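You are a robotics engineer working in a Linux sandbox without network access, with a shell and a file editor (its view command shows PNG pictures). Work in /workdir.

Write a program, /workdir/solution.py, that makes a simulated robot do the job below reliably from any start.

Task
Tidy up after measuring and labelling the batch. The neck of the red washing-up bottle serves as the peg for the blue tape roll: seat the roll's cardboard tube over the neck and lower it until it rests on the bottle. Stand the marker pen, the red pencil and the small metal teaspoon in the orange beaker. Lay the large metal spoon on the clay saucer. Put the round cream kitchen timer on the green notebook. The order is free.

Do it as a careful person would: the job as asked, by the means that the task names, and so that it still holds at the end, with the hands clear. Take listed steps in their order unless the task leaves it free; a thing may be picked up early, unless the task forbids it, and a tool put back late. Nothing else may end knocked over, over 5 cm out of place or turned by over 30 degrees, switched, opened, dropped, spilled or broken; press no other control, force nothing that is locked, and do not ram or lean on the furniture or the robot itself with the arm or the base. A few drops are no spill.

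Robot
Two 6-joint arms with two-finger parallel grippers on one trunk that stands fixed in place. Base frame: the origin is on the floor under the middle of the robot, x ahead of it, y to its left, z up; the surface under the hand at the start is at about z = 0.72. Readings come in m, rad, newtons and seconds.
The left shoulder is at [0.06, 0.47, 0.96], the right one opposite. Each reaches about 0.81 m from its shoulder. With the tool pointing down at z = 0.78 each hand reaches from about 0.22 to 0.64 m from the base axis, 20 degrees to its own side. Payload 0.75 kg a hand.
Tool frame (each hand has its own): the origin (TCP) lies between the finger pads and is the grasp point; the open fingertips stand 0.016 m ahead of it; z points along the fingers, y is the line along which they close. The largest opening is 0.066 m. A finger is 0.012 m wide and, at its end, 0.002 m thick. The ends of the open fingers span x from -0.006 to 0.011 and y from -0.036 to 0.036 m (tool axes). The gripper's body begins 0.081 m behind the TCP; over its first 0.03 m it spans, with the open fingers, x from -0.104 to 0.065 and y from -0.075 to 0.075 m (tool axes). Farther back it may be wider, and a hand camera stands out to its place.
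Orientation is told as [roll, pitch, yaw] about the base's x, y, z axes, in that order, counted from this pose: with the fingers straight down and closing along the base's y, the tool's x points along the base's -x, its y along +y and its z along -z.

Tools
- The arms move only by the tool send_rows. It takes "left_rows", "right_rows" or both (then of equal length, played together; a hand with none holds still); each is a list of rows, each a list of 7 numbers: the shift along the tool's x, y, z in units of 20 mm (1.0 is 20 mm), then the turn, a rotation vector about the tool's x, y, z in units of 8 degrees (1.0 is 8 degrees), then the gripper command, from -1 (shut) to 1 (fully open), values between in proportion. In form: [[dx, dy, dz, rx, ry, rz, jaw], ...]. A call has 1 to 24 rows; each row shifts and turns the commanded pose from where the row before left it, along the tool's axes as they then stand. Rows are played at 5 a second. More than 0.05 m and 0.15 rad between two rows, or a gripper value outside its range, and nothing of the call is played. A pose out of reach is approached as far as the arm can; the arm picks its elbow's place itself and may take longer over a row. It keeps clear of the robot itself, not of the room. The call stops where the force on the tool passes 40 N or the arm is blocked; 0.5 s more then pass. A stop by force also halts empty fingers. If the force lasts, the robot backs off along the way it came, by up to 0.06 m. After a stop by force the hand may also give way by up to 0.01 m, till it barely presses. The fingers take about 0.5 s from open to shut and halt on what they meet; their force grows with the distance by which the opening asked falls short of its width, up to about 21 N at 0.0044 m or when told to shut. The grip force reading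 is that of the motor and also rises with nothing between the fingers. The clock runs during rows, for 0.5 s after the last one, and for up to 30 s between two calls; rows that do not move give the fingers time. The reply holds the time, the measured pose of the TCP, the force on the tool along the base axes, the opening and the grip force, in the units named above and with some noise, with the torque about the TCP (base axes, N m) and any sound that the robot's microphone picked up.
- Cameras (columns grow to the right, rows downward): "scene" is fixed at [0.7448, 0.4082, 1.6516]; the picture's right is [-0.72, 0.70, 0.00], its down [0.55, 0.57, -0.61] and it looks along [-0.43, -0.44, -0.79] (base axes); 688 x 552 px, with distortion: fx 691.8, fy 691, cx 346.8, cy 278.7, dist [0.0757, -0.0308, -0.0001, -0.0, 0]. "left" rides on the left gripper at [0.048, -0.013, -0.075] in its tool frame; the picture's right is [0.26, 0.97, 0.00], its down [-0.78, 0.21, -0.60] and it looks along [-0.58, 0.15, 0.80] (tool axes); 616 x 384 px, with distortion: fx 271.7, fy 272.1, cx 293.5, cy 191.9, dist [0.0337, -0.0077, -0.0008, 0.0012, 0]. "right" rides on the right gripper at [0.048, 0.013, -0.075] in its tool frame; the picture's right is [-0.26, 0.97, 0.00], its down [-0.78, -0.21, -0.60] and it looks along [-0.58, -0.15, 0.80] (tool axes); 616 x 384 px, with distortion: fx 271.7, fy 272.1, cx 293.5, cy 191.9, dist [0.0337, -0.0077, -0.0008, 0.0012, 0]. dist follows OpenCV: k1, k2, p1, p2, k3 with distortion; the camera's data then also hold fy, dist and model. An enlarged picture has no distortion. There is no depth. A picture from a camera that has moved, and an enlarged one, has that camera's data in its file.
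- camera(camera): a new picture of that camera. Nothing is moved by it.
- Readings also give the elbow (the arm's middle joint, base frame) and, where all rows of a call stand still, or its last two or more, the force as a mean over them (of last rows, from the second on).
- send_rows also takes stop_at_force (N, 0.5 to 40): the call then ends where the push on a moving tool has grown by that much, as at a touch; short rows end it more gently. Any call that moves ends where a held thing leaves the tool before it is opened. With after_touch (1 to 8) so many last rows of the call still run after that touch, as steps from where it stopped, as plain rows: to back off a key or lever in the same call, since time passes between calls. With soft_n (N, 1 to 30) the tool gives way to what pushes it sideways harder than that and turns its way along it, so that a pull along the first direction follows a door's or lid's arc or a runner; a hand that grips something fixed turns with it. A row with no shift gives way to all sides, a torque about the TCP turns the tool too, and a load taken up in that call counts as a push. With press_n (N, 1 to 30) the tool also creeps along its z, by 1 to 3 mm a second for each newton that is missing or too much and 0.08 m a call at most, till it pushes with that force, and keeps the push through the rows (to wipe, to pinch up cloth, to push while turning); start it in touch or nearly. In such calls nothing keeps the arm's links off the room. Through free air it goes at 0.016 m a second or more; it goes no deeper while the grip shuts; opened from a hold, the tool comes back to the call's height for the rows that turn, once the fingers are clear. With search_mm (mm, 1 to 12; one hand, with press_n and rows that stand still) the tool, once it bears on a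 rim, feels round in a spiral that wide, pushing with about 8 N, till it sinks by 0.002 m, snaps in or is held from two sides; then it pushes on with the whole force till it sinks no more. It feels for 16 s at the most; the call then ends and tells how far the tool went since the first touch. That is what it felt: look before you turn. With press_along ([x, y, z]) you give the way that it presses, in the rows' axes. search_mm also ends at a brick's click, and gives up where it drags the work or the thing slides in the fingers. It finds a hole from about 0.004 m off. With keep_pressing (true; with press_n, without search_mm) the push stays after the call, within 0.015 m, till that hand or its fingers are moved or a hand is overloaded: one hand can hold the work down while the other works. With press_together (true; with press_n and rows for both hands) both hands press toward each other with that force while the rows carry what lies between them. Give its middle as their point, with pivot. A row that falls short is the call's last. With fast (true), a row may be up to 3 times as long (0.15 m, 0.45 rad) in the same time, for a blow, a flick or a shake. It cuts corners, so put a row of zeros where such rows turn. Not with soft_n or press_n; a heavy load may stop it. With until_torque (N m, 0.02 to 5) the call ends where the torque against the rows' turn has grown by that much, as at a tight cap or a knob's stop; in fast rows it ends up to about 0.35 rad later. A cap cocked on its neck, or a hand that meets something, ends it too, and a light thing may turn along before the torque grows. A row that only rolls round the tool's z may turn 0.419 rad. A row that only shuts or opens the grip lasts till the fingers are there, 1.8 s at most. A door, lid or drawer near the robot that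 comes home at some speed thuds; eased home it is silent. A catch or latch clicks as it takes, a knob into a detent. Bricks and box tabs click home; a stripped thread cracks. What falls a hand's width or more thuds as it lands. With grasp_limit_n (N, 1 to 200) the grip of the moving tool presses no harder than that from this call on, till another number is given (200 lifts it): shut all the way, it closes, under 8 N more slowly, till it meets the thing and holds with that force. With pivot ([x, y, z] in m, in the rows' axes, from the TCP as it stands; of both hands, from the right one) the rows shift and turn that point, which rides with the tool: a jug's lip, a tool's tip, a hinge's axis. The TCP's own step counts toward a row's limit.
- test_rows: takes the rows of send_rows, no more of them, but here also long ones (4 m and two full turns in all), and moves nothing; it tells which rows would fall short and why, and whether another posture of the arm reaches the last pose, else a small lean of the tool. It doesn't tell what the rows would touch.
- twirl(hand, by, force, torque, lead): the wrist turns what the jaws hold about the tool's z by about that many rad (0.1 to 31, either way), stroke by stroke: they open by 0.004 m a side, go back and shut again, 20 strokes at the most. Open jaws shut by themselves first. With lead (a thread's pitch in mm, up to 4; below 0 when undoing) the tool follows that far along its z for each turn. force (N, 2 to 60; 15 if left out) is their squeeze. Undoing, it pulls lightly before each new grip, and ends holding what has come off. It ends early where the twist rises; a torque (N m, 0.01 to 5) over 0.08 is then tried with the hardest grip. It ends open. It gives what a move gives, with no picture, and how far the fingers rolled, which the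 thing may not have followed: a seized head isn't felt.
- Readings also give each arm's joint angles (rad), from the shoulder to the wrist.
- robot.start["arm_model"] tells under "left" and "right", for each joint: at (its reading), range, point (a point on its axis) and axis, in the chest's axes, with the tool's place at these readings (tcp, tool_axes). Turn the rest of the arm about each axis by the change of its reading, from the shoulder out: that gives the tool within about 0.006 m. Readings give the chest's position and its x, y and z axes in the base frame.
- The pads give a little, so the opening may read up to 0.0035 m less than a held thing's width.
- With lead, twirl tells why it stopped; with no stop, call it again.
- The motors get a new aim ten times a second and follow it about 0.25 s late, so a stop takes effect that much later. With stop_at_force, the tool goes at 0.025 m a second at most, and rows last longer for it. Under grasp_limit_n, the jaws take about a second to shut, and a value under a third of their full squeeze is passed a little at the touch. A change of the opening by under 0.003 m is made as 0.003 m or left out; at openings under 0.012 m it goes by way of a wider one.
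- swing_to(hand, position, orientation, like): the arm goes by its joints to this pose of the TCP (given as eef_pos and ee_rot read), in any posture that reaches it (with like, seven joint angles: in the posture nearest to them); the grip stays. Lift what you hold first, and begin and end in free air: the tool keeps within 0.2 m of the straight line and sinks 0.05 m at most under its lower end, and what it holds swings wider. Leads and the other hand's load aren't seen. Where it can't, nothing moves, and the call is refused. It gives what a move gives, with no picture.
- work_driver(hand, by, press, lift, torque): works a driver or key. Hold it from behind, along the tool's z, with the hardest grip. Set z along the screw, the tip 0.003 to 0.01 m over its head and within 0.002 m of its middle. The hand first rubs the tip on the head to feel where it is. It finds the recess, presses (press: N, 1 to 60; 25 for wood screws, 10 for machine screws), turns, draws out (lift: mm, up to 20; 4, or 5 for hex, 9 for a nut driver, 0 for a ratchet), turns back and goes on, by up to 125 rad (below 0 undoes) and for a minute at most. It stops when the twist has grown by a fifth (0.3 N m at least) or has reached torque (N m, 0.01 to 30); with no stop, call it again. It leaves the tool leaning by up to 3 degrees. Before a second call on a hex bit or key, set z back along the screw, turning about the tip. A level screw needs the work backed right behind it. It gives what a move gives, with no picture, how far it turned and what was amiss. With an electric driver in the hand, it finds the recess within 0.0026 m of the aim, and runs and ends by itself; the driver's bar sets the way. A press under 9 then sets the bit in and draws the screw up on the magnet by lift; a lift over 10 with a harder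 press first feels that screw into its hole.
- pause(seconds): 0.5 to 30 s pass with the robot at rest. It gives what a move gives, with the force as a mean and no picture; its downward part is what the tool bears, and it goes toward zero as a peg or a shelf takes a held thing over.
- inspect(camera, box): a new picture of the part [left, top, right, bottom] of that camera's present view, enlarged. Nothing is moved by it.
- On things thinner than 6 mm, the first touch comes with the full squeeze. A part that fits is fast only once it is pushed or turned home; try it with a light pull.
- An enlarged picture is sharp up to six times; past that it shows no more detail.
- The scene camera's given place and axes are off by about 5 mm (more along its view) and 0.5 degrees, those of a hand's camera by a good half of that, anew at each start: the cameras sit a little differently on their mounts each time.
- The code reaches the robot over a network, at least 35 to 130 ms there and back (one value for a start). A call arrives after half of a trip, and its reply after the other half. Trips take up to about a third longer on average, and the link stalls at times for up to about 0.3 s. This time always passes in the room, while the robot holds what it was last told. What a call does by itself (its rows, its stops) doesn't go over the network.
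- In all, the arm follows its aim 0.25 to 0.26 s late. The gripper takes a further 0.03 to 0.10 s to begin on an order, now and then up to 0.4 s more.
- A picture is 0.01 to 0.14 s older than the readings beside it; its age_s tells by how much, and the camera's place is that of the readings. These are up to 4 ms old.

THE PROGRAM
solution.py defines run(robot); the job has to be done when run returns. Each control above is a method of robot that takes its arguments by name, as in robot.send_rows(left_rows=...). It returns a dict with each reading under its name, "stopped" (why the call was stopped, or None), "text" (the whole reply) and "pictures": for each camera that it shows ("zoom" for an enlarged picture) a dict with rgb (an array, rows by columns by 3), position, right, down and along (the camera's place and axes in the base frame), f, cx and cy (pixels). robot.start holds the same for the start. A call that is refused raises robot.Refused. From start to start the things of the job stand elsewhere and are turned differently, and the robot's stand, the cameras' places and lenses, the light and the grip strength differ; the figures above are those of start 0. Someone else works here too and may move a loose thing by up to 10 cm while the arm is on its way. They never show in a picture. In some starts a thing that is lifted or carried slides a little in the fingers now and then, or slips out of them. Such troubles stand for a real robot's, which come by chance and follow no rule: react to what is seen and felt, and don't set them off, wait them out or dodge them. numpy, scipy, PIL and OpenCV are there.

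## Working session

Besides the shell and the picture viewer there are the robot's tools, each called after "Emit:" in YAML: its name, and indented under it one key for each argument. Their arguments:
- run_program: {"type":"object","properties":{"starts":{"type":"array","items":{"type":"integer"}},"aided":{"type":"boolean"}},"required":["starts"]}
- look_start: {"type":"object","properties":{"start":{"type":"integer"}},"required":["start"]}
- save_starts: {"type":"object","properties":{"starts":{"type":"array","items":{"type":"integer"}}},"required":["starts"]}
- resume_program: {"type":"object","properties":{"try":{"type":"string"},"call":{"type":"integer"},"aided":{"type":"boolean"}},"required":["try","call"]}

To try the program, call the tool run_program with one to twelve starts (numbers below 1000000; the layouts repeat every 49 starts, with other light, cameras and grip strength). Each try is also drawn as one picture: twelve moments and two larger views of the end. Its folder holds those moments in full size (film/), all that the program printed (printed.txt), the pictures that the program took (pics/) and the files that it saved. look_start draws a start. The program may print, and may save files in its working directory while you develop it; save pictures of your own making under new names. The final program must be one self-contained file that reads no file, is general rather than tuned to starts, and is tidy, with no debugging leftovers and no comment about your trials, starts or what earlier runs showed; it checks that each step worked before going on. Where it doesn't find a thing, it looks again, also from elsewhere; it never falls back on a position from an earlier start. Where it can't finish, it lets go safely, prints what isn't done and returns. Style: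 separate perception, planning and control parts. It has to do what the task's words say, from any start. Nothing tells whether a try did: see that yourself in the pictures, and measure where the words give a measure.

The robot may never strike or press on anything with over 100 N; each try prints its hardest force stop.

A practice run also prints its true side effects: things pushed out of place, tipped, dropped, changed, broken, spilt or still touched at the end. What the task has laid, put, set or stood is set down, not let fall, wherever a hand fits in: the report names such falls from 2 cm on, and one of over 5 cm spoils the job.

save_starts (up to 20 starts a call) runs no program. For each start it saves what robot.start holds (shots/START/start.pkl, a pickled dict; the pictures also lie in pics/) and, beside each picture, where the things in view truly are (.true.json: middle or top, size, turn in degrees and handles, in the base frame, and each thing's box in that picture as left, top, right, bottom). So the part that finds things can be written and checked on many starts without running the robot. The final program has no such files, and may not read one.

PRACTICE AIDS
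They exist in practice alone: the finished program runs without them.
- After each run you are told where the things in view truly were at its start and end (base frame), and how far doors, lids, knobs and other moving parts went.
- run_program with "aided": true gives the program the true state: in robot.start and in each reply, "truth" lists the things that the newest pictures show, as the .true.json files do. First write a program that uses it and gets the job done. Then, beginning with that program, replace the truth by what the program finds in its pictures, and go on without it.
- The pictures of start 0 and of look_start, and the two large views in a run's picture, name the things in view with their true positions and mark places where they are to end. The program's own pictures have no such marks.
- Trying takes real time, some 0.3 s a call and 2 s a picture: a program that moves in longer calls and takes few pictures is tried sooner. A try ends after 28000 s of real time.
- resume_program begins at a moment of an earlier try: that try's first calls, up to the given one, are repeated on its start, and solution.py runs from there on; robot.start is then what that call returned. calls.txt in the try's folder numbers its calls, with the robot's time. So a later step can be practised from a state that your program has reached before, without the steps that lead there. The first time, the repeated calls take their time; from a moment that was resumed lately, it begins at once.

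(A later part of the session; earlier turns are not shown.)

Emit:
run_program:
  starts: [17,12,0,1,4,6]
  aided: true

```text
start 17: the program ran to its end; ended at 745 s after 397 calls; force stops 1, the hardest at 40 N; side effects: none; picture: runs/018_start17/film.png
truly, at the start (base frame, m): kitchen timer middle [0.443, -0.092, 0.737], turned 115.0 degrees; notebook middle [0.353, -0.319, 0.726], turned -38.0 degrees; spoon middle [0.261, 0.135, 0.729], turned -91.0 degrees; plant saucer middle [0.531, 0.34, 0.734], turned -10.0 degrees; marker pen middle [0.493, 0.068, 0.729], turned 167.0 degrees; orange beaker middle [0.638, 0.054, 0.778], turned -113.0 degrees; pencil middle [0.297, -0.005, 0.724], turned 16.0 degrees; teaspoon middle [0.283, -0.099, 0.727], turned 1.0 degrees; masking tape middle [0.358, 0.186, 0.732], turned 173.0 degrees; washing-up liquid middle [0.527, 0.184, 0.832], turned -27.0 degrees; dial middle [0.443, -0.092, 0.768], turned to 0.0 degrees (shut 0.0, open 355.0)
truly, at the end (base frame, m): kitchen timer middle [0.356, -0.317, 0.75], turned 40.0 degrees; notebook middle [0.353, -0.319, 0.726], turned -38.0 degrees; spoon middle [0.489, 0.333, 0.746], turned 12.0 degrees; plant saucer middle [0.531, 0.34, 0.734], turned -10.0 degrees; marker pen middle [0.644, 0.05, 0.786], turned -61.0 degrees; orange beaker middle [0.637, 0.053, 0.778], turned -113.0 degrees; pencil middle [0.638, 0.037, 0.799], turned -62.0 degrees; teaspoon middle [0.633, 0.042, 0.783], turned 26.0 degrees; masking tape middle [0.525, 0.183, 0.859], turned 104.0 degrees; washing-up liquid middle [0.527, 0.184, 0.833], turned -27.0 degrees; dial middle [0.356, -0.317, 0.781], turned to 0.0 degrees (shut 0.0, open 355.0)
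truly, parts that move: dial turns from 0 (shut) to 355 (open) degrees: 0 at the start, 0 to 0 on the way, 0 at the end
no free way for the left arm
the left arm was stopped: stopped in row 8 (left hand): the held thing left the tool; the commanded pose is now the measured one
the left arm was stopped: stopped in row 1 (left hand): the force on the tool passed its limit at 40 N (the readings are from after the stop); the commanded pose is now the measured one

start 12: the program ran to its end; ended at 1070 s after 621 calls; force stops 0; side effects: none; picture: runs/018_start12/film.png
truly, at the start (base frame, m): kitchen timer middle [0.488, -0.21, 0.737], turned -16.0 degrees; notebook middle [0.295, -0.28, 0.726], turned -135.0 degrees; spoon middle [0.239, 0.223, 0.729], turned 97.0 degrees; plant saucer middle [0.466, 0.349, 0.734], turned -89.0 degrees; marker pen middle [0.246, 0.02, 0.729], turned 103.0 degrees; orange beaker middle [0.62, 0.065, 0.778], turned -80.0 degrees; pencil middle [0.37, 0.075, 0.724], turned -153.0 degrees; teaspoon middle [0.473, -0.086, 0.727], turned -25.0 degrees; masking tape middle [0.391, 0.193, 0.732], turned 177.0 degrees; washing-up liquid middle [0.56, 0.197, 0.832], turned 0.0 degrees; dial middle [0.488, -0.21, 0.768], turned to 0.0 degrees (shut 0.0, open 355.0)
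truly, at the end (base frame, m): kitchen timer middle [0.294, -0.281, 0.75], turned 46.0 degrees; notebook middle [0.295, -0.28, 0.726], turned -135.0 degrees; spoon middle [0.398, 0.379, 0.745], turned 8.0 degrees; plant saucer middle [0.466, 0.349, 0.734], turned -89.0 degrees; marker pen middle [0.606, 0.059, 0.789], turned 20.0 degrees; orange beaker middle [0.62, 0.065, 0.778], turned -80.0 degrees; pencil middle [0.625, 0.081, 0.799], turned 105.0 degrees; teaspoon middle [0.599, 0.043, 0.791], turned 49.0 degrees; masking tape middle [0.558, 0.197, 0.859], turned 100.0 degrees; washing-up liquid middle [0.56, 0.197, 0.832], turned 1.0 degrees; dial middle [0.294, -0.281, 0.781], turned to 0.0 degrees (shut 0.0, open 355.0)
truly, parts that move: dial turns from 0 (shut) to 355 (open) degrees: 0 at the start, 0 to 0 on the way, 0 at the end
the pencil is not to be seen
the teaspoon is not to be seen
the pencil is not to be seen
the teaspoon is not to be seen
the pencil is not to be seen
not done: the teaspoon is not known to be on or in the beaker
not done: the pencil is not known to be on or in the beaker

start 0: the program did not end by itself; ended at 297 s after 158 calls; force stops 0; side effects: tablespoon is still touched; picture: runs/018_start0/film.png
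truly, at the start (base frame, m): kitchen timer middle [0.396, -0.296, 0.737], turned 14.0 degrees; notebook middle [0.363, -0.448, 0.726], turned -98.0 degrees; spoon middle [0.273, 0.081, 0.729], turned 95.0 degrees; plant saucer middle [0.42, 0.24, 0.734], turned -90.0 degrees; marker pen middle [0.369, -0.088, 0.729], turned -144.0 degrees; orange beaker middle [0.55, -0.12, 0.778], turned -90.0 degrees; pencil middle [0.479, -0.114, 0.724], turned -87.0 degrees; teaspoon middle [0.379, -0.212, 0.727], turned 165.0 degrees; masking tape middle [0.393, 0.06, 0.732], turned -103.0 degrees; washing-up liquid middle [0.597, -0.007, 0.832], turned -125.0 degrees; dial middle [0.396, -0.296, 0.768], turned to 0.0 degrees (shut 0.0, open 355.0)
truly, at the end (base frame, m): kitchen timer middle [0.365, -0.449, 0.75], turned 11.0 degrees; notebook middle [0.363, -0.448, 0.726], turned -98.0 degrees; spoon middle [0.428, 0.204, 0.778], turned 102.0 degrees; plant saucer middle [0.42, 0.24, 0.734], turned -90.0 degrees; marker pen middle [0.369, -0.088, 0.729], turned -144.0 degrees; orange beaker middle [0.55, -0.12, 0.778], turned -90.0 degrees; pencil middle [0.479, -0.114, 0.724], turned -87.0 degrees; teaspoon middle [0.379, -0.212, 0.727], turned 165.0 degrees; masking tape middle [0.597, -0.007, 0.861], turned -141.0 degrees; washing-up liquid middle [0.597, -0.007, 0.832], turned -125.0 degrees; dial middle [0.365, -0.449, 0.781], turned to 0.0 degrees (shut 0.0, open 355.0); wide funnel middle [0.86, 0.0, 0.788], turned -90.0 degrees
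truly, parts that move: dial turns from 0 (shut) to 355 (open) degrees: 0 at the start, 0 to 0 on the way, 0 at the end

start 1: the program did not end by itself; ended at 150 s after 65 calls; force stops 0; side effects: none; picture: runs/018_start1/film.png
truly, at the start (base frame, m): kitchen timer middle [0.533, -0.183, 0.737], turned 143.0 degrees; notebook middle [0.307, -0.311, 0.726], turned -62.0 degrees; spoon middle [0.237, 0.1, 0.729], turned -78.0 degrees; plant saucer middle [0.42, 0.34, 0.734], turned -90.0 degrees; marker pen middle [0.418, 0.051, 0.729], turned 11.0 degrees; orange beaker middle [0.579, 0.025, 0.778], turned 36.0 degrees; pencil middle [0.366, -0.04, 0.724], turned 7.0 degrees; teaspoon middle [0.322, -0.116, 0.727], turned 15.0 degrees; masking tape middle [0.383, 0.179, 0.732], turned -11.0 degrees; washing-up liquid middle [0.591, 0.235, 0.832], turned -136.0 degrees; dial middle [0.533, -0.183, 0.768], turned to 0.0 degrees (shut 0.0, open 355.0); big vinegar bottle middle [0.731, -0.207, 0.913], turned -46.0 degrees
truly, at the end (base frame, m): kitchen timer middle [0.534, -0.253, 0.737], turned 136.0 degrees; notebook middle [0.307, -0.311, 0.726], turned -62.0 degrees; spoon middle [0.237, 0.1, 0.729], turned -78.0 degrees; plant saucer middle [0.42, 0.34, 0.734], turned -90.0 degrees; marker pen middle [0.418, 0.051, 0.729], turned 11.0 degrees; orange beaker middle [0.579, 0.025, 0.778], turned 36.0 degrees; pencil middle [0.366, -0.04, 0.724], turned 7.0 degrees; teaspoon middle [0.322, -0.116, 0.727], turned 15.0 degrees; masking tape middle [0.383, 0.179, 0.732], turned -11.0 degrees; washing-up liquid middle [0.591, 0.235, 0.832], turned -136.0 degrees; dial middle [0.534, -0.253, 0.768], turned to 0.0 degrees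 (shut 0.0, open 355.0); big vinegar bottle middle [0.731, -0.207, 0.913], turned -46.0 degrees; steel basin middle [0.7, -0.5, 0.773], turned -90.0 degrees
truly, parts that move: dial turns from 0 (shut) to 355 (open) degrees: 0 at the start, 0 to 0 on the way, 0 at the end

start 4: the program ran to its end; ended at 501 s after 306 calls; force stops 0; side effects: none; picture: runs/018_start4/film.png
truly, at the start (base frame, m): kitchen timer middle [0.545, -0.234, 0.737], turned 29.0 degrees; notebook middle [0.363, -0.487, 0.726], turned -143.0 degrees; spoon middle [0.238, 0.041, 0.729], turned -68.0 degrees; plant saucer middle [0.428, 0.263, 0.734], turned 177.0 degrees; marker pen middle [0.446, -0.051, 0.729], turned -112.0 degrees; orange beaker middle [0.574, -0.027, 0.778], turned 64.0 degrees; pencil middle [0.309, -0.183, 0.724], turned 170.0 degrees; teaspoon middle [0.298, -0.262, 0.727], turned -18.0 degrees; masking tape middle [0.41, 0.115, 0.732], turned 0.0 degrees; washing-up liquid middle [0.632, 0.099, 0.832], turned -28.0 degrees; dial middle [0.545, -0.234, 0.768], turned to 0.0 degrees (shut 0.0, open 355.0)
truly, at the end (base frame, m): kitchen timer middle [0.362, -0.487, 0.75], turned -102.0 degrees; notebook middle [0.363, -0.487, 0.726], turned -143.0 degrees; spoon middle [0.433, 0.301, 0.747], turned -72.0 degrees; plant saucer middle [0.428, 0.263, 0.734], turned 177.0 degrees; marker pen middle [0.577, -0.03, 0.787], turned 44.0 degrees; orange beaker middle [0.576, -0.036, 0.778], turned 68.0 degrees; pencil middle [0.595, -0.037, 0.799], turned -138.0 degrees; teaspoon middle [0.591, -0.025, 0.79], turned -144.0 degrees; masking tape middle [0.632, 0.099, 0.861], turned -25.0 degrees; washing-up liquid middle [0.632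, 0.099, 0.832], turned -28.0 degrees; dial middle [0.362, -0.487, 0.781], turned to 0.0 degrees (shut 0.0, open 355.0)
truly, parts that move: dial turns from 0 (shut) to 355 (open) degrees: 0 at the start, 0 to 0 on the way, 0 at the end

start 6: the program ran to its end; ended at 1140 s after 681 calls; force stops 0; side effects: none; picture: runs/018_start6/film.png
truly, at the start (base frame, m): kitchen timer middle [0.488, -0.305, 0.737], turned -160.0 degrees; notebook middle [0.33, -0.403, 0.726], turned 169.0 degrees; spoon middle [0.236, 0.116, 0.729], turned 87.0 degrees; plant saucer middle [0.374, 0.26, 0.734], turned -174.0 degrees; marker pen middle [0.382, -0.076, 0.729], turned -180.0 degrees; orange beaker middle [0.558, -0.001, 0.778], turned 21.0 degrees; pencil middle [0.315, -0.026, 0.724], turned 180.0 degrees; teaspoon middle [0.316, -0.221, 0.727], turned 171.0 degrees; masking tape middle [0.355, 0.074, 0.732], turned 145.0 degrees; washing-up liquid middle [0.595, 0.147, 0.832], turned -101.0 degrees; dial middle [0.488, -0.305, 0.768], turned to 0.0 degrees (shut 0.0, open 355.0); white bottle cap middle [0.731, -0.307, 1.099], turned -46.0 degrees
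truly, at the end (base frame, m): kitchen timer middle [0.324, -0.395, 0.75], turned 155.0 degrees; notebook middle [0.33, -0.403, 0.726], turned 169.0 degrees; spoon middle [0.343, 0.227, 0.747], turned 20.0 degrees; plant saucer middle [0.374, 0.26, 0.734], turned -174.0 degrees; marker pen middle [0.561, 0.041, 0.79], turned 8.0 degrees; orange beaker middle [0.552, 0.029, 0.778], turned -4.0 degrees; pencil middle [0.562, 0.054, 0.803], turned 13.0 degrees; teaspoon middle [0.568, 0.029, 0.789], turned -146.0 degrees; masking tape middle [0.595, 0.149, 0.86], turned -159.0 degrees; washing-up liquid middle [0.595, 0.147, 0.832], turned -101.0 degrees; dial middle [0.324, -0.395, 0.781], turned to 0.1 degrees (shut 0.0, open 355.0)
truly, parts that move: dial turns from 0 (shut) to 355 (open) degrees: 0 at the start, 0 to 0.1 on the way, 0.1 at the end
the tape is not where it was
the right arm was stopped: stopped in row 10 (right hand): the held thing left the tool; the commanded pose is now the measured one
the beaker is not where it was
the beaker is not where it was
```

```bash
cd /workdir/runs; for s in 0 1; do echo "== $s"; tail -n 8 018_start$s/log.txt | cut -c1-200; tail -n 5 018_start$s/printed.txt | cut -c1-300; ls 018_start$s; done; free -m; echo; cat 018_start17/log.txt | cut -c1-180
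```

```text
== 0
 282    take call 108 w 18.8 true 394,60,55 yaw -100.0 tilt 0 
 288   #9 in hand 0.68 resid 1,3,1 tilt-0 -> shift -2,1,2 swing 0 resid -0,-0,0 tilt+0
 310    set_down call 126 w  true 597,-7,141 yaw -141.0 tilt 0 thought 601,-9,140
 326   #11 confirm tape 0.78 at 601,-8,128 yaw 44 moved 0.1  
 328 PLAN spoon  left 0.1 [0.51 0.5  0.14]
 350    shut call 152 w 10.4 tcp 286,25,16
 352    take call 153 w 10.4 true 273,85,53 yaw 95.0 tilt 1 
 550   #14 in hand 0.86 resid 2,-0,3 tilt+2 -> shift -3,0,2 swing 1 resid 1,3,4 tilt+2
calls.txt
film
film.png
log.txt
pics
printed.txt
solution.py
== 1
  27    retake left moved -0,0,-1
  84    retake right moved -0,-0,-0
 182 PLAN timer  right 0.3 [0.94 0.58 0.5 ]
 191   #2 track timer here -0.12/1.4 other 0.70 by 70 at 532,-187,0 yaw 0 moved 0.0 DOUBT true 534,-253,17 yaw 136.0 tilt 0
calls.txt
film
film.png
log.txt
pics
printed.txt
solution.py
               total        used        free      shared  buff/cache   available
Mem:            3984         352        3441          13         415        3632
Swap:              0           0           0

  69    retake right moved -0,-0,-0
 164 PLAN timer  right 0.3 [0.94 0.64 0.07]
 209    shut call 70 w 60.6 tcp 442,-93,28
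 211    take call 71 w 60.6 true 441,-95,59 yaw 115.0 tilt 1 
 219   #4 in hand 0.52 resid 1,1,-4 tilt-0
 236    set_down call 84 w  true 356,-317,30 yaw 40.0 tilt 0 thought 359,-318,43
 246   #6 confirm timer 0.92 at 358,-318,13 yaw 142 moved 0.5  
 248 PLAN tape  left 1.8 [0.65 0.12 0.61]
 257   #7 track tape here 0.90/0.8 other 0.90 by 1 at 363,184,0 yaw 0 moved 0.4  
 262   #8 track tape here 0.93/0.8 other 0.93 by 0 at 363,184,0 yaw 0 moved 0.0  
 269    shut call 109 w 18.2 tcp 400,151,26
 271    take call 110 w 18.2 true 360,189,59 yaw 171.0 tilt 1 
 276 PRINT no free way for the left arm
 283 PLAN tape  left 0.9 [0.18 0.55 0.1 ]
 302   #9 in hand 0.95 resid 2,-1,1 tilt+0 -> shift 1,0,1 swing -0 resid -0,-0,1 tilt-0
 320    set_down call 122 w  true 525,183,139 yaw 104.0 tilt 6 thought 531,181,140
 335   #11 confirm tape 0.70 at 528,180,128 yaw 142 moved 2.4  
 336 PLAN spoon  left 0.3 [0.55 0.43 0.18]
 701    shut call 143 w 10.1 tcp 269,180,16
 704 PRINT the left arm was stopped: stopped in row 8 (left hand): the held thing left the tool
 708    retake left moved -0,0,-0
 721   #14 track spoon here 0.75/1.0 other 0.82 by 5 at 265,134,0 yaw -91 moved 0.0  
 756   #15 refine spoon s 0.86/3.4 at 265,139,0 yaw -90 moved 5.0  true 262,140,9 yaw -89.0 tilt 4
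 757 PLAN spoon  left 0.3 [0.52 0.42 0.19]
 783    shut call 187 w 9.9 tcp 267,186,16
 786    take call 188 w 9.9 true 259,143,49 yaw -88.0 tilt 6 
 808   #18 in hand 0.85 resid 1,2,-3 tilt+6 -> shift -0,2,5 swing 1 resid 2,0,2 tilt+4
 828    set_down call 202 w  true 489,333,26 yaw 12.0 tilt 8 thought 497,330,23
 840   #20 confirm spoon 0.66 at 497,329,15 yaw 9 moved 2.1  
 848 PLAN teaspoon  none
 853 PLAN teaspoon relay none
 858 PLAN teaspoon relay none
 859 PLAN teaspoon relay right 1.0 [0.3  0.61 1.  ]
 862 PLAN teaspoon  right 0.9 [0.74 0.55 0.  ]
 893    shut call 225 w 7.5 tcp 253,-102,15
 896    take call 226 w 7.3 true 284,-101,52 yaw 3.0 tilt 4 
 905   #23 in hand 0.90 resid 4,-0,0 tilt+3 -> shift -3,1,-1 swing -0 resid 1,-2,-0 tilt+4
 923    set_down call 239 w  true 423,-36,7 yaw 20.0 tilt 5 thought 427,-38,6
 941   #24 track teaspoon here 0.90/1.0 other 0.88 by 2 at 427,-38,0 yaw 19 moved 0.0  
 990   #25 refine teaspoon s 0.75/3.5 at 426,-38,0 yaw 18 moved 0.8  
 993 PLAN teaspoon  right 0.9 [0.75 0.52 0.07]
1034    shut call 285 w 8.1 tcp 367,-57,17
1037    take call 286 w 8.1 true 419,-37,32 yaw 19.0 tilt 18 
1050   #28 in hand 0.18 resid 12,10,5 tilt+16
1073    set_down call 301 w  true 628,44,64 yaw 42.0 tilt 123 thought 620,32,69
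1092 PLAN marker  left 1.0 [0.79 0.45 0.01]
1118    shut call 323 w 19.2 tcp 432,77,17
1121    take call 324 w 19.2 true 491,69,51 yaw 169.0 tilt 1 
1135   #33 in hand 0.69 resid -0,-1,-1 tilt+0
1163 PRINT the left arm was stopped: stopped in row 1 (left hand): the force on the tool passed its limit at 40 N (the readings are from after the stop)
1167    retake left moved -1,0,-4
1186 PLAN pencil  left 1.4 [0.49 0.34 0.29]
1219    shut call 372 w 5.7 tcp 361,9,17
1221    take call 373 w 5.5 true 297,-8,51 yaw 17.0 tilt 19 
1236   #38 in hand 0.48 resid 1,-0,-1 tilt+2
1254    set_down call 387 w  true 638,37,79 yaw -62.0 tilt 76 thought 651,35,79
1271 end, calls 397 MB 967
```

```bash
cd /workdir/runs; dmesg 2>/dev/null | grep -iE "oom|killed" | tail -4 | cut -c1-200; for s in 17 12 0 1 4 6; do echo $s $(stat -c '%y' 018_start$s/solution.py 018_start$s/log.txt 018_start$s/calls.txt | cut -c12-19) $(tail -1 018_start$s/log.txt | cut -c1-40); done; nproc; cat /sys/fs/cgroup/memory.max /sys/fs/cgroup/memory.events 2>/dev/null
```

```text
17 04:22:11 04:43:23 00:00:00 1271 end, calls 397 MB 967
12 04:21:55 04:47:29 00:00:00 1533 end, calls 621 MB 1126
0 04:21:55 04:31:06 00:00:00 550 #14 in hand 0.86 resid 2,-0,3 til
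1 04:21:55 04:25:07 00:00:00 191 #2 track timer here -0.12/1.4 oth
4 04:22:11 04:38:06 00:00:00 954 end, calls 306 MB 819
6 04:21:55 04:51:34 00:00:00 1778 end, calls 681 MB 1043
2
```

```bash
cd /workdir/runs; for s in 12 6; do echo "== $s"; cat 018_start$s/log.txt | cut -c1-170; done
```

```text
== 12
  80    retake right moved 0,0,0
 222 PLAN timer  right 0.3 [0.28 0.65 0.34]
 245    shut call 80 w 60.6 tcp 487,-212,28
 248    take call 81 w 60.6 true 486,-211,61 yaw -16.0 tilt 1 
 256   #4 in hand 0.22 resid -1,-3,1 tilt+0
 269    set_down call 92 w  true 294,-281,30 yaw 46.0 tilt 0 thought 293,-282,43
 283   #6 confirm timer 0.92 at 293,-282,13 yaw 46 moved 0.3  
 285 PLAN tape  left 1.9 [0.16 0.9  0.26]
 287    retake left moved 0,0,0
 308    shut call 122 w 18.1 tcp 350,219,26
 310    take call 123 w 18.1 true 391,197,58 yaw 180.0 tilt 0 
 322   #9 in hand 0.93 resid 2,0,1 tilt-0 -> shift -2,1,1 swing -0 resid -0,0,1 tilt-0
 344    set_down call 138 w  true 558,197,139 yaw 100.0 tilt 5 thought 556,196,140
 356   #11 confirm tape 0.78 at 555,195,128 yaw 3 moved 1.4  
 568 PLAN spoon  left 1.4 [0.72 0.73 0.46]
 732    shut call 163 w 8.9 tcp 245,177,18
 735    take call 164 w 1.6 true 244,224,60 yaw 86.0 tilt 71 
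 735 PLAN spoon  left 1.2 [0.2  0.71 0.05]
 745   #14 in hand 0.86 resid -0,-9,-2 tilt+3 -> shift 20,5,-11 swing 37 resid -19,5,-2 tilt+3
 746 PLAN spoon  left 0.4 [0.33 0.25 0.52]
 753   #15 in hand 0.35 resid -20,3,4 tilt+8
 753   #15 track saucer here 0.85/0.7 other 0.85 by 0 at 462,347,0 yaw 0 moved 0.2  
 760   #16 track saucer here 0.82/0.7 other 0.83 by 0 at 462,347,0 yaw 0 moved 0.0  
 768    set_down call 178 w  true 398,379,25 yaw 8.0 tilt 8 thought 424,358,23
 782   #17 confirm spoon 0.66 at 435,376,15 yaw -10 moved 21.6  true 398,379,25 yaw 8.0 tilt 8
 785 PLAN teaspoon  right 0.9 [0.74 0.55 0.02]
 800   #19 track teaspoon here 0.92/1.4 other 0.91 by 1 at 471,-87,0 yaw -24 moved 0.2  
 807    shut call 212 w 8.1 tcp 413,-60,15
 809    take call 213 w 8.1 true 471,-87,53 yaw -25.0 tilt 0 
 819   #20 in hand 0.68 resid -0,-1,2 tilt+0
 835    set_down call 228 w  true 599,43,71 yaw 49.0 tilt 108 thought 594,46,69
 836    retake right moved -0,-0,-5
 852 PLAN marker  right 1.6 [0.75 0.63 0.03]
 871    shut call 256 w 15.4 tcp 260,-43,22
 873    take call 257 w 15.4 true 248,16,52 yaw 103.0 tilt 1 
 882   #25 in hand 0.86 resid -0,-1,1 tilt+0
 899    set_down call 272 w  true 606,59,69 yaw 20.0 tilt 108 thought 605,60,66
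 918 PLAN pencil  left 0.8 [0.7  0.56 0.16]
 939    shut call 301 w 6.0 tcp 308,42,18
 940    take call 302 w 6.0 true 369,79,48 yaw -152.0 tilt 1 
 952   #30 in hand 0.85 resid -1,-1,1 tilt-0
 963   #31 track beaker here 0.59/0.6 other 0.70 by 3 at 616,64,0 yaw 0 moved 0.5  
 970    set_down call 319 w  true 625,81,79 yaw 105.0 tilt 103 thought 646,66,85
 985   #32 confirm pencil s 0.67/0.3 at 609,106,0 yaw 113 moved 115.4  true 625,81,79 yaw 105.0 tilt 103
 985   #32 confirm teaspoon s 0.66/0.6 at 333,387,0 yaw -1 moved 439.3  true 599,43,71 yaw 49.0 tilt 108
1020   #33 refine pencil s 0.35/0.5 DOUBT true 625,81,79 yaw 105.0 tilt 103
1106   #34 find pencil s 0.30/0.3 s 0.31/0.1 DOUBT true 625,81,79 yaw 105.0 tilt 103
1106 PRINT the pencil is not to be seen
1134   #35 refine teaspoon s 0.50/1.6 DOUBT true 599,43,71 yaw 49.0 tilt 108
1213   #36 find teaspoon s 0.53/1.1 s 0.38/2.8 at 795,314,0 yaw 110 moved 0.0  
1251   #37 refine teaspoon s 0.47/1.8 DOUBT true 599,43,71 yaw 49.0 tilt 108
1251 PRINT the teaspoon is not to be seen
1331   #38 find pencil s 0.33/0.2 s 0.33/0.2 DOUBT true 625,81,79 yaw 105.0 tilt 103
1331 PRINT the pencil is not to be seen
1419   #39 find teaspoon s 0.56/1.3 s 0.55/1.4 at 792,321,0 yaw 104 moved 0.0  
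1450   #40 refine teaspoon s 0.45/1.9 DOUBT true 599,43,71 yaw 49.0 tilt 108
1450 PRINT the teaspoon is not to be seen
1533   #41 find pencil s 0.18/0.2 s 0.30/0.0 DOUBT true 625,81,79 yaw 105.0 tilt 103
1533 PRINT the pencil is not to be seen
1533 PRINT not done: the teaspoon is not known to be on or in the beaker
1533 PRINT not done: the pencil is not known to be on or in the beaker
1533 end, calls 621 MB 1126
== 6
  30    retake left moved -1,0,-1
  76    retake right moved -0,0,-0
 165 PLAN timer  right 0.3 [0.85 0.63 0.52]
 187    shut call 79 w 60.7 tcp 485,-303,27
 189    take call 80 w 60.7 true 486,-307,60 yaw -160.0 tilt 1 
 224   #4 in hand 0.31 resid -4,4,-6 tilt+1
 225   #4 track notebook here 0.97/1.1 other 0.98 by 2 at 325,-400,0 yaw 169 moved 0.0  
 233   #5 track notebook here 0.98/1.1 other 0.98 by 1 at 324,-400,0 yaw 169 moved 0.5  
 243    set_down call 93 w  true 324,-395,30 yaw 155.0 tilt 0 thought 326,-399,43
 257   #6 confirm timer 0.80 at 322,-397,13 yaw 169 moved 4.5  true 324,-395,30 yaw 155.0 tilt 0
 259 PLAN tape  left 1.7 [0.07 0.12 0.31]
 268   #7 track tape here -0.01/0.9 other 0.91 by 71 at 355,71,0 yaw 0 moved 0.0 DOUBT true 425,84,12 yaw 145.0 tilt 0
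 271   #8 track tape here -0.00/0.9 other 0.91 by 71 at 355,71,0 yaw 0 moved 0.0 DOUBT true 425,84,12 yaw 145.0 tilt 0
 271 PRINT the tape is not where it was
 286   #9 track tape here -0.01/0.7 other 0.93 by 71 at 425,81,0 yaw 0 moved 70.6  true 425,84,12 yaw 145.0 tilt 0
 318   #10 refine tape s 0.72/2.4 at 424,81,0 yaw 0 moved 0.3  
 320 PLAN tape  left 1.7 [0.13 0.11 0.03]
 342    shut call 157 w 19.8 tcp 392,113,22
 345    take call 158 w 19.8 true 422,88,54 yaw 145.0 tilt 1 
 355   #13 in hand 0.93 resid 1,-6,-0 tilt+5 -> shift 2,1,7 swing 5 resid 1,-1,4 tilt+3
 544   #14 in hand 0.93 resid 2,-3,4 tilt+3 -> shift 2,-0,0 swing 1 resid 1,-1,3 tilt+2
 722    set_down call 175 w  true 595,149,140 yaw -159.0 tilt 6 thought 593,142,140
 742   #16 confirm tape 0.95 at 594,144,128 yaw 83 moved 2.6  
 743 PLAN spoon  left 1.7 [0.57 0.78 0.62]
 756   #17 track spoon here 0.71/1.6 other 0.72 by 1 at 235,113,0 yaw 86 moved 1.3  
 765   #18 track spoon here 0.72/1.4 other 0.72 by 0 at 235,114,0 yaw 86 moved 0.2  
 771    shut call 201 w 1.8 tcp 238,83,18
 773    take call 202 w 1.8 true 242,117,57 yaw 75.0 tilt 68 
 774 PLAN spoon  left 2.1 [0.57 0.   0.27]
 783   #19 in hand 0.23 resid 4,-7,1 tilt+1
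 783   #19 track saucer here 0.91/0.9 other 0.91 by 0 at 374,256,0 yaw 0 moved 0.3  
 795   #20 track saucer here 0.87/0.8 other 0.86 by 1 at 374,256,0 yaw 0 moved 0.3  
 801    set_down call 214 w  true 343,227,27 yaw 20.0 tilt 20 thought 342,232,23
 821   #21 confirm spoon 0.80 at 341,225,15 yaw 20 moved 29.2  true 343,227,27 yaw 20.0 tilt 20
 825 PLAN teaspoon  right 0.2 [0.63 0.5  0.49]
 835   #22 track teaspoon here 0.82/1.2 other 0.83 by 1 at 314,-222,0 yaw 170 moved 0.4  
 845   #23 track teaspoon here 0.81/1.2 other 0.80 by 1 at 314,-222,0 yaw 171 moved 0.4  
 852    shut call 244 w 8.0 tcp 370,-232,16
 855    take call 245 w 8.0 true 313,-223,52 yaw 171.0 tilt 2 
 866   #24 in hand 0.71 resid -0,-0,2 tilt+0 -> shift 0,-0,-2 swing 1 resid 1,1,1 tilt+1
 867   #24 track beaker here 0.75/0.7 other 0.77 by 1 at 556,-5,0 yaw 0 moved 0.5  
 881   #25 track beaker here 0.67/1.0 other 0.67 by 0 at 556,-5,0 yaw 0 moved 0.1  
 891    set_down call 260 w  true 571,10,69 yaw -128.0 tilt 69 thought 567,7,70
 918 PLAN marker  right 2.0 [0.61 0.44 0.19]
 949    shut call 293 w 19.0 tcp 326,-80,21
 951    take call 294 w 19.0 true 381,-78,53 yaw -179.0 tilt 1 
 965   #29 in hand 0.73 resid 1,-1,-1 tilt-1
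 965   #29 track beaker here 0.74/0.9 other 0.75 by 1 at 556,-5,0 yaw 0 moved 0.2  
 981   #30 track beaker here 0.68/0.8 other 0.66 by 1 at 556,-5,0 yaw 0 moved 0.8  
 990    set_down call 309 w  true 552,8,69 yaw 77.0 tilt 68 thought 531,-11,69
1018 PLAN pencil  right 0.6 [0.41 0.39 0.24]
1031   #32 track pencil here 0.89/0.5 other 0.90 by 1 at 313,-29,0 yaw 179 moved 0.6  
1044   #33 track pencil here 0.86/0.5 other 0.86 by 0 at 313,-29,0 yaw 179 moved 0.0  
1050    shut call 341 w 6.5 tcp 376,-29,15
1052    take call 342 w 6.5 true 313,-28,48 yaw -180.0 tilt 1 
1056 PRINT the right arm was stopped: stopped in row 10 (right hand): the held thing left the tool
1060    retake right moved -0,-1,-4
1084   #34 track pencil here -0.00/0.8 other 0.89 by 130 at 421,43,0 yaw -174 moved 129.7  true 423,46,4 yaw -174.0 tilt 18
1128   #35 refine pencil s 0.78/2.7 at 421,43,0 yaw -174 moved 0.5  
1133 PLAN pencil  left 0.6 [0.46 0.47 0.21]
1156    shut call 394 w 6.0 tcp 357,33,15
1159    take call 395 w 6.0 true 421,47,47 yaw -174.0 tilt 21 
1178   #38 in hand 0.31 resid -4,4,1 tilt+2
1178   #38 track beaker here 0.21/0.7 other 0.62 by 3 at 556,-5,0 yaw 0 moved 0.0 DOUBT true 558,-3,58 yaw 23.0 tilt 0
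1181   #39 in hand 0.37 resid -4,4,1 tilt+2
1181   #39 track beaker here 0.21/0.7 other 0.60 by 3 at 556,-5,0 yaw 0 moved 0.0 DOUBT true 558,-3,58 yaw 23.0 tilt 0
1181 PRINT the beaker is not where it was
1185 PLAN pencil  left 0.3 [0.4  0.68 0.04]
1190 PLAN pencil  left 0.3 [0.4  0.68 0.04]
1193 PLAN pencil relay left 0.0 [0.69 0.65 0.69]
1206   #40 in hand 0.83 resid -1,1,-0 tilt+40 -> shift -1,1,3 swing -0 resid 0,2,3 tilt+40
1223    set_down call 417 w  true 425,47,4 yaw -174.0 tilt 36 thought 421,43,4
1249   #41 track beaker here 0.33/0.7 other 0.61 by 3 at 556,-5,0 yaw 0 moved 0.0 DOUBT true 558,-3,58 yaw 23.0 tilt 0
1249   #41 find beaker s 0.53/0.7 at 554,-8,0 yaw 0 moved 3.0  
1249   #41 track pencil here 0.57/0.8 other 0.71 by 2 at 421,43,0 yaw -174 moved 0.0  
1295   #42 refine beaker s 0.54/2.1 at 554,-8,0 yaw 0 moved 0.4  
1336   #43 refine pencil s 0.75/3.9 at 424,44,0 yaw -174 moved 3.3  
1340 PLAN pencil  left 0.6 [0.53 0.49 0.23]
1368    shut call 488 w 5.5 tcp 361,36,15
1370    take call 489 w 5.5 true 423,49,47 yaw -174.0 tilt 39 
1387   #46 in hand 0.54 resid 0,-1,0 tilt+8
1397   #47 track beaker here 0.07/0.6 other 0.46 by 17 at 554,-8,0 yaw 0 moved 0.0 DOUBT true 553,15,58 yaw 9.0 tilt 0
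1400   #48 track beaker here 0.05/0.6 other 0.46 by 17 at 554,-8,0 yaw 0 moved 0.0 DOUBT true 553,15,58 yaw 9.0 tilt 0
1400 PRINT the beaker is not where it was
1406 PLAN pencil  left 0.4 [0.36 0.   0.79]
1411 PLAN pencil  left 0.4 [0.36 0.   0.79]
1414 PLAN pencil relay left 0.0 [0.69 0.65 0.69]
1429   #49 in hand 0.86 resid 3,-20,-2 tilt+42 -> shift 0,1,2 swing -1 resid 3,-20,-1 tilt+41
1451    set_down call 523 w  true 425,49,4 yaw -175.0 tilt 18 thought 424,44,4
1472   #50 track beaker here 0.02/0.7 other 0.56 by 17 at 550,9,0 yaw 0 moved 17.5  true 553,15,58 yaw 9.0 tilt 0
1472   #50 track pencil here 0.74/0.6 other 0.93 by 2 at 424,44,0 yaw -174 moved 0.0  
1520   #51 refine beaker s 0.49/2.3 at 550,9,0 yaw 0 moved 0.0 DOUBT true 553,15,58 yaw 9.0 tilt 0
1565   #52 refine pencil s 0.68/3.2 at 423,45,0 yaw -175 moved 1.9  
1669 PLAN pencil  left 0.5 [0.46 0.53 0.31]
1692    shut call 637 w 6.0 tcp 364,38,15
1694    take call 638 w 6.0 true 423,49,47 yaw -174.0 tilt 17 
1710   #56 in hand 0.78 resid -2,-1,-0 tilt+2
1724   #57 track beaker here 0.06/0.6 other 0.52 by 13 at 549,24,0 yaw 0 moved 13.3  true 552,29,58 yaw -4.0 tilt 0
1733   #58 in hand 0.69 resid -0,-2,1 tilt+4 -> shift -1,0,1 swing -1 resid -1,-1,0 tilt+3
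1746   #59 track beaker here 0.71/0.6 other 0.69 by 1 at 548,24,0 yaw 0 moved 0.6  
1756    set_down call 666 w  true 562,54,83 yaw 13.0 tilt 85 thought 556,54,86
1778 end, calls 681 MB 1043
```

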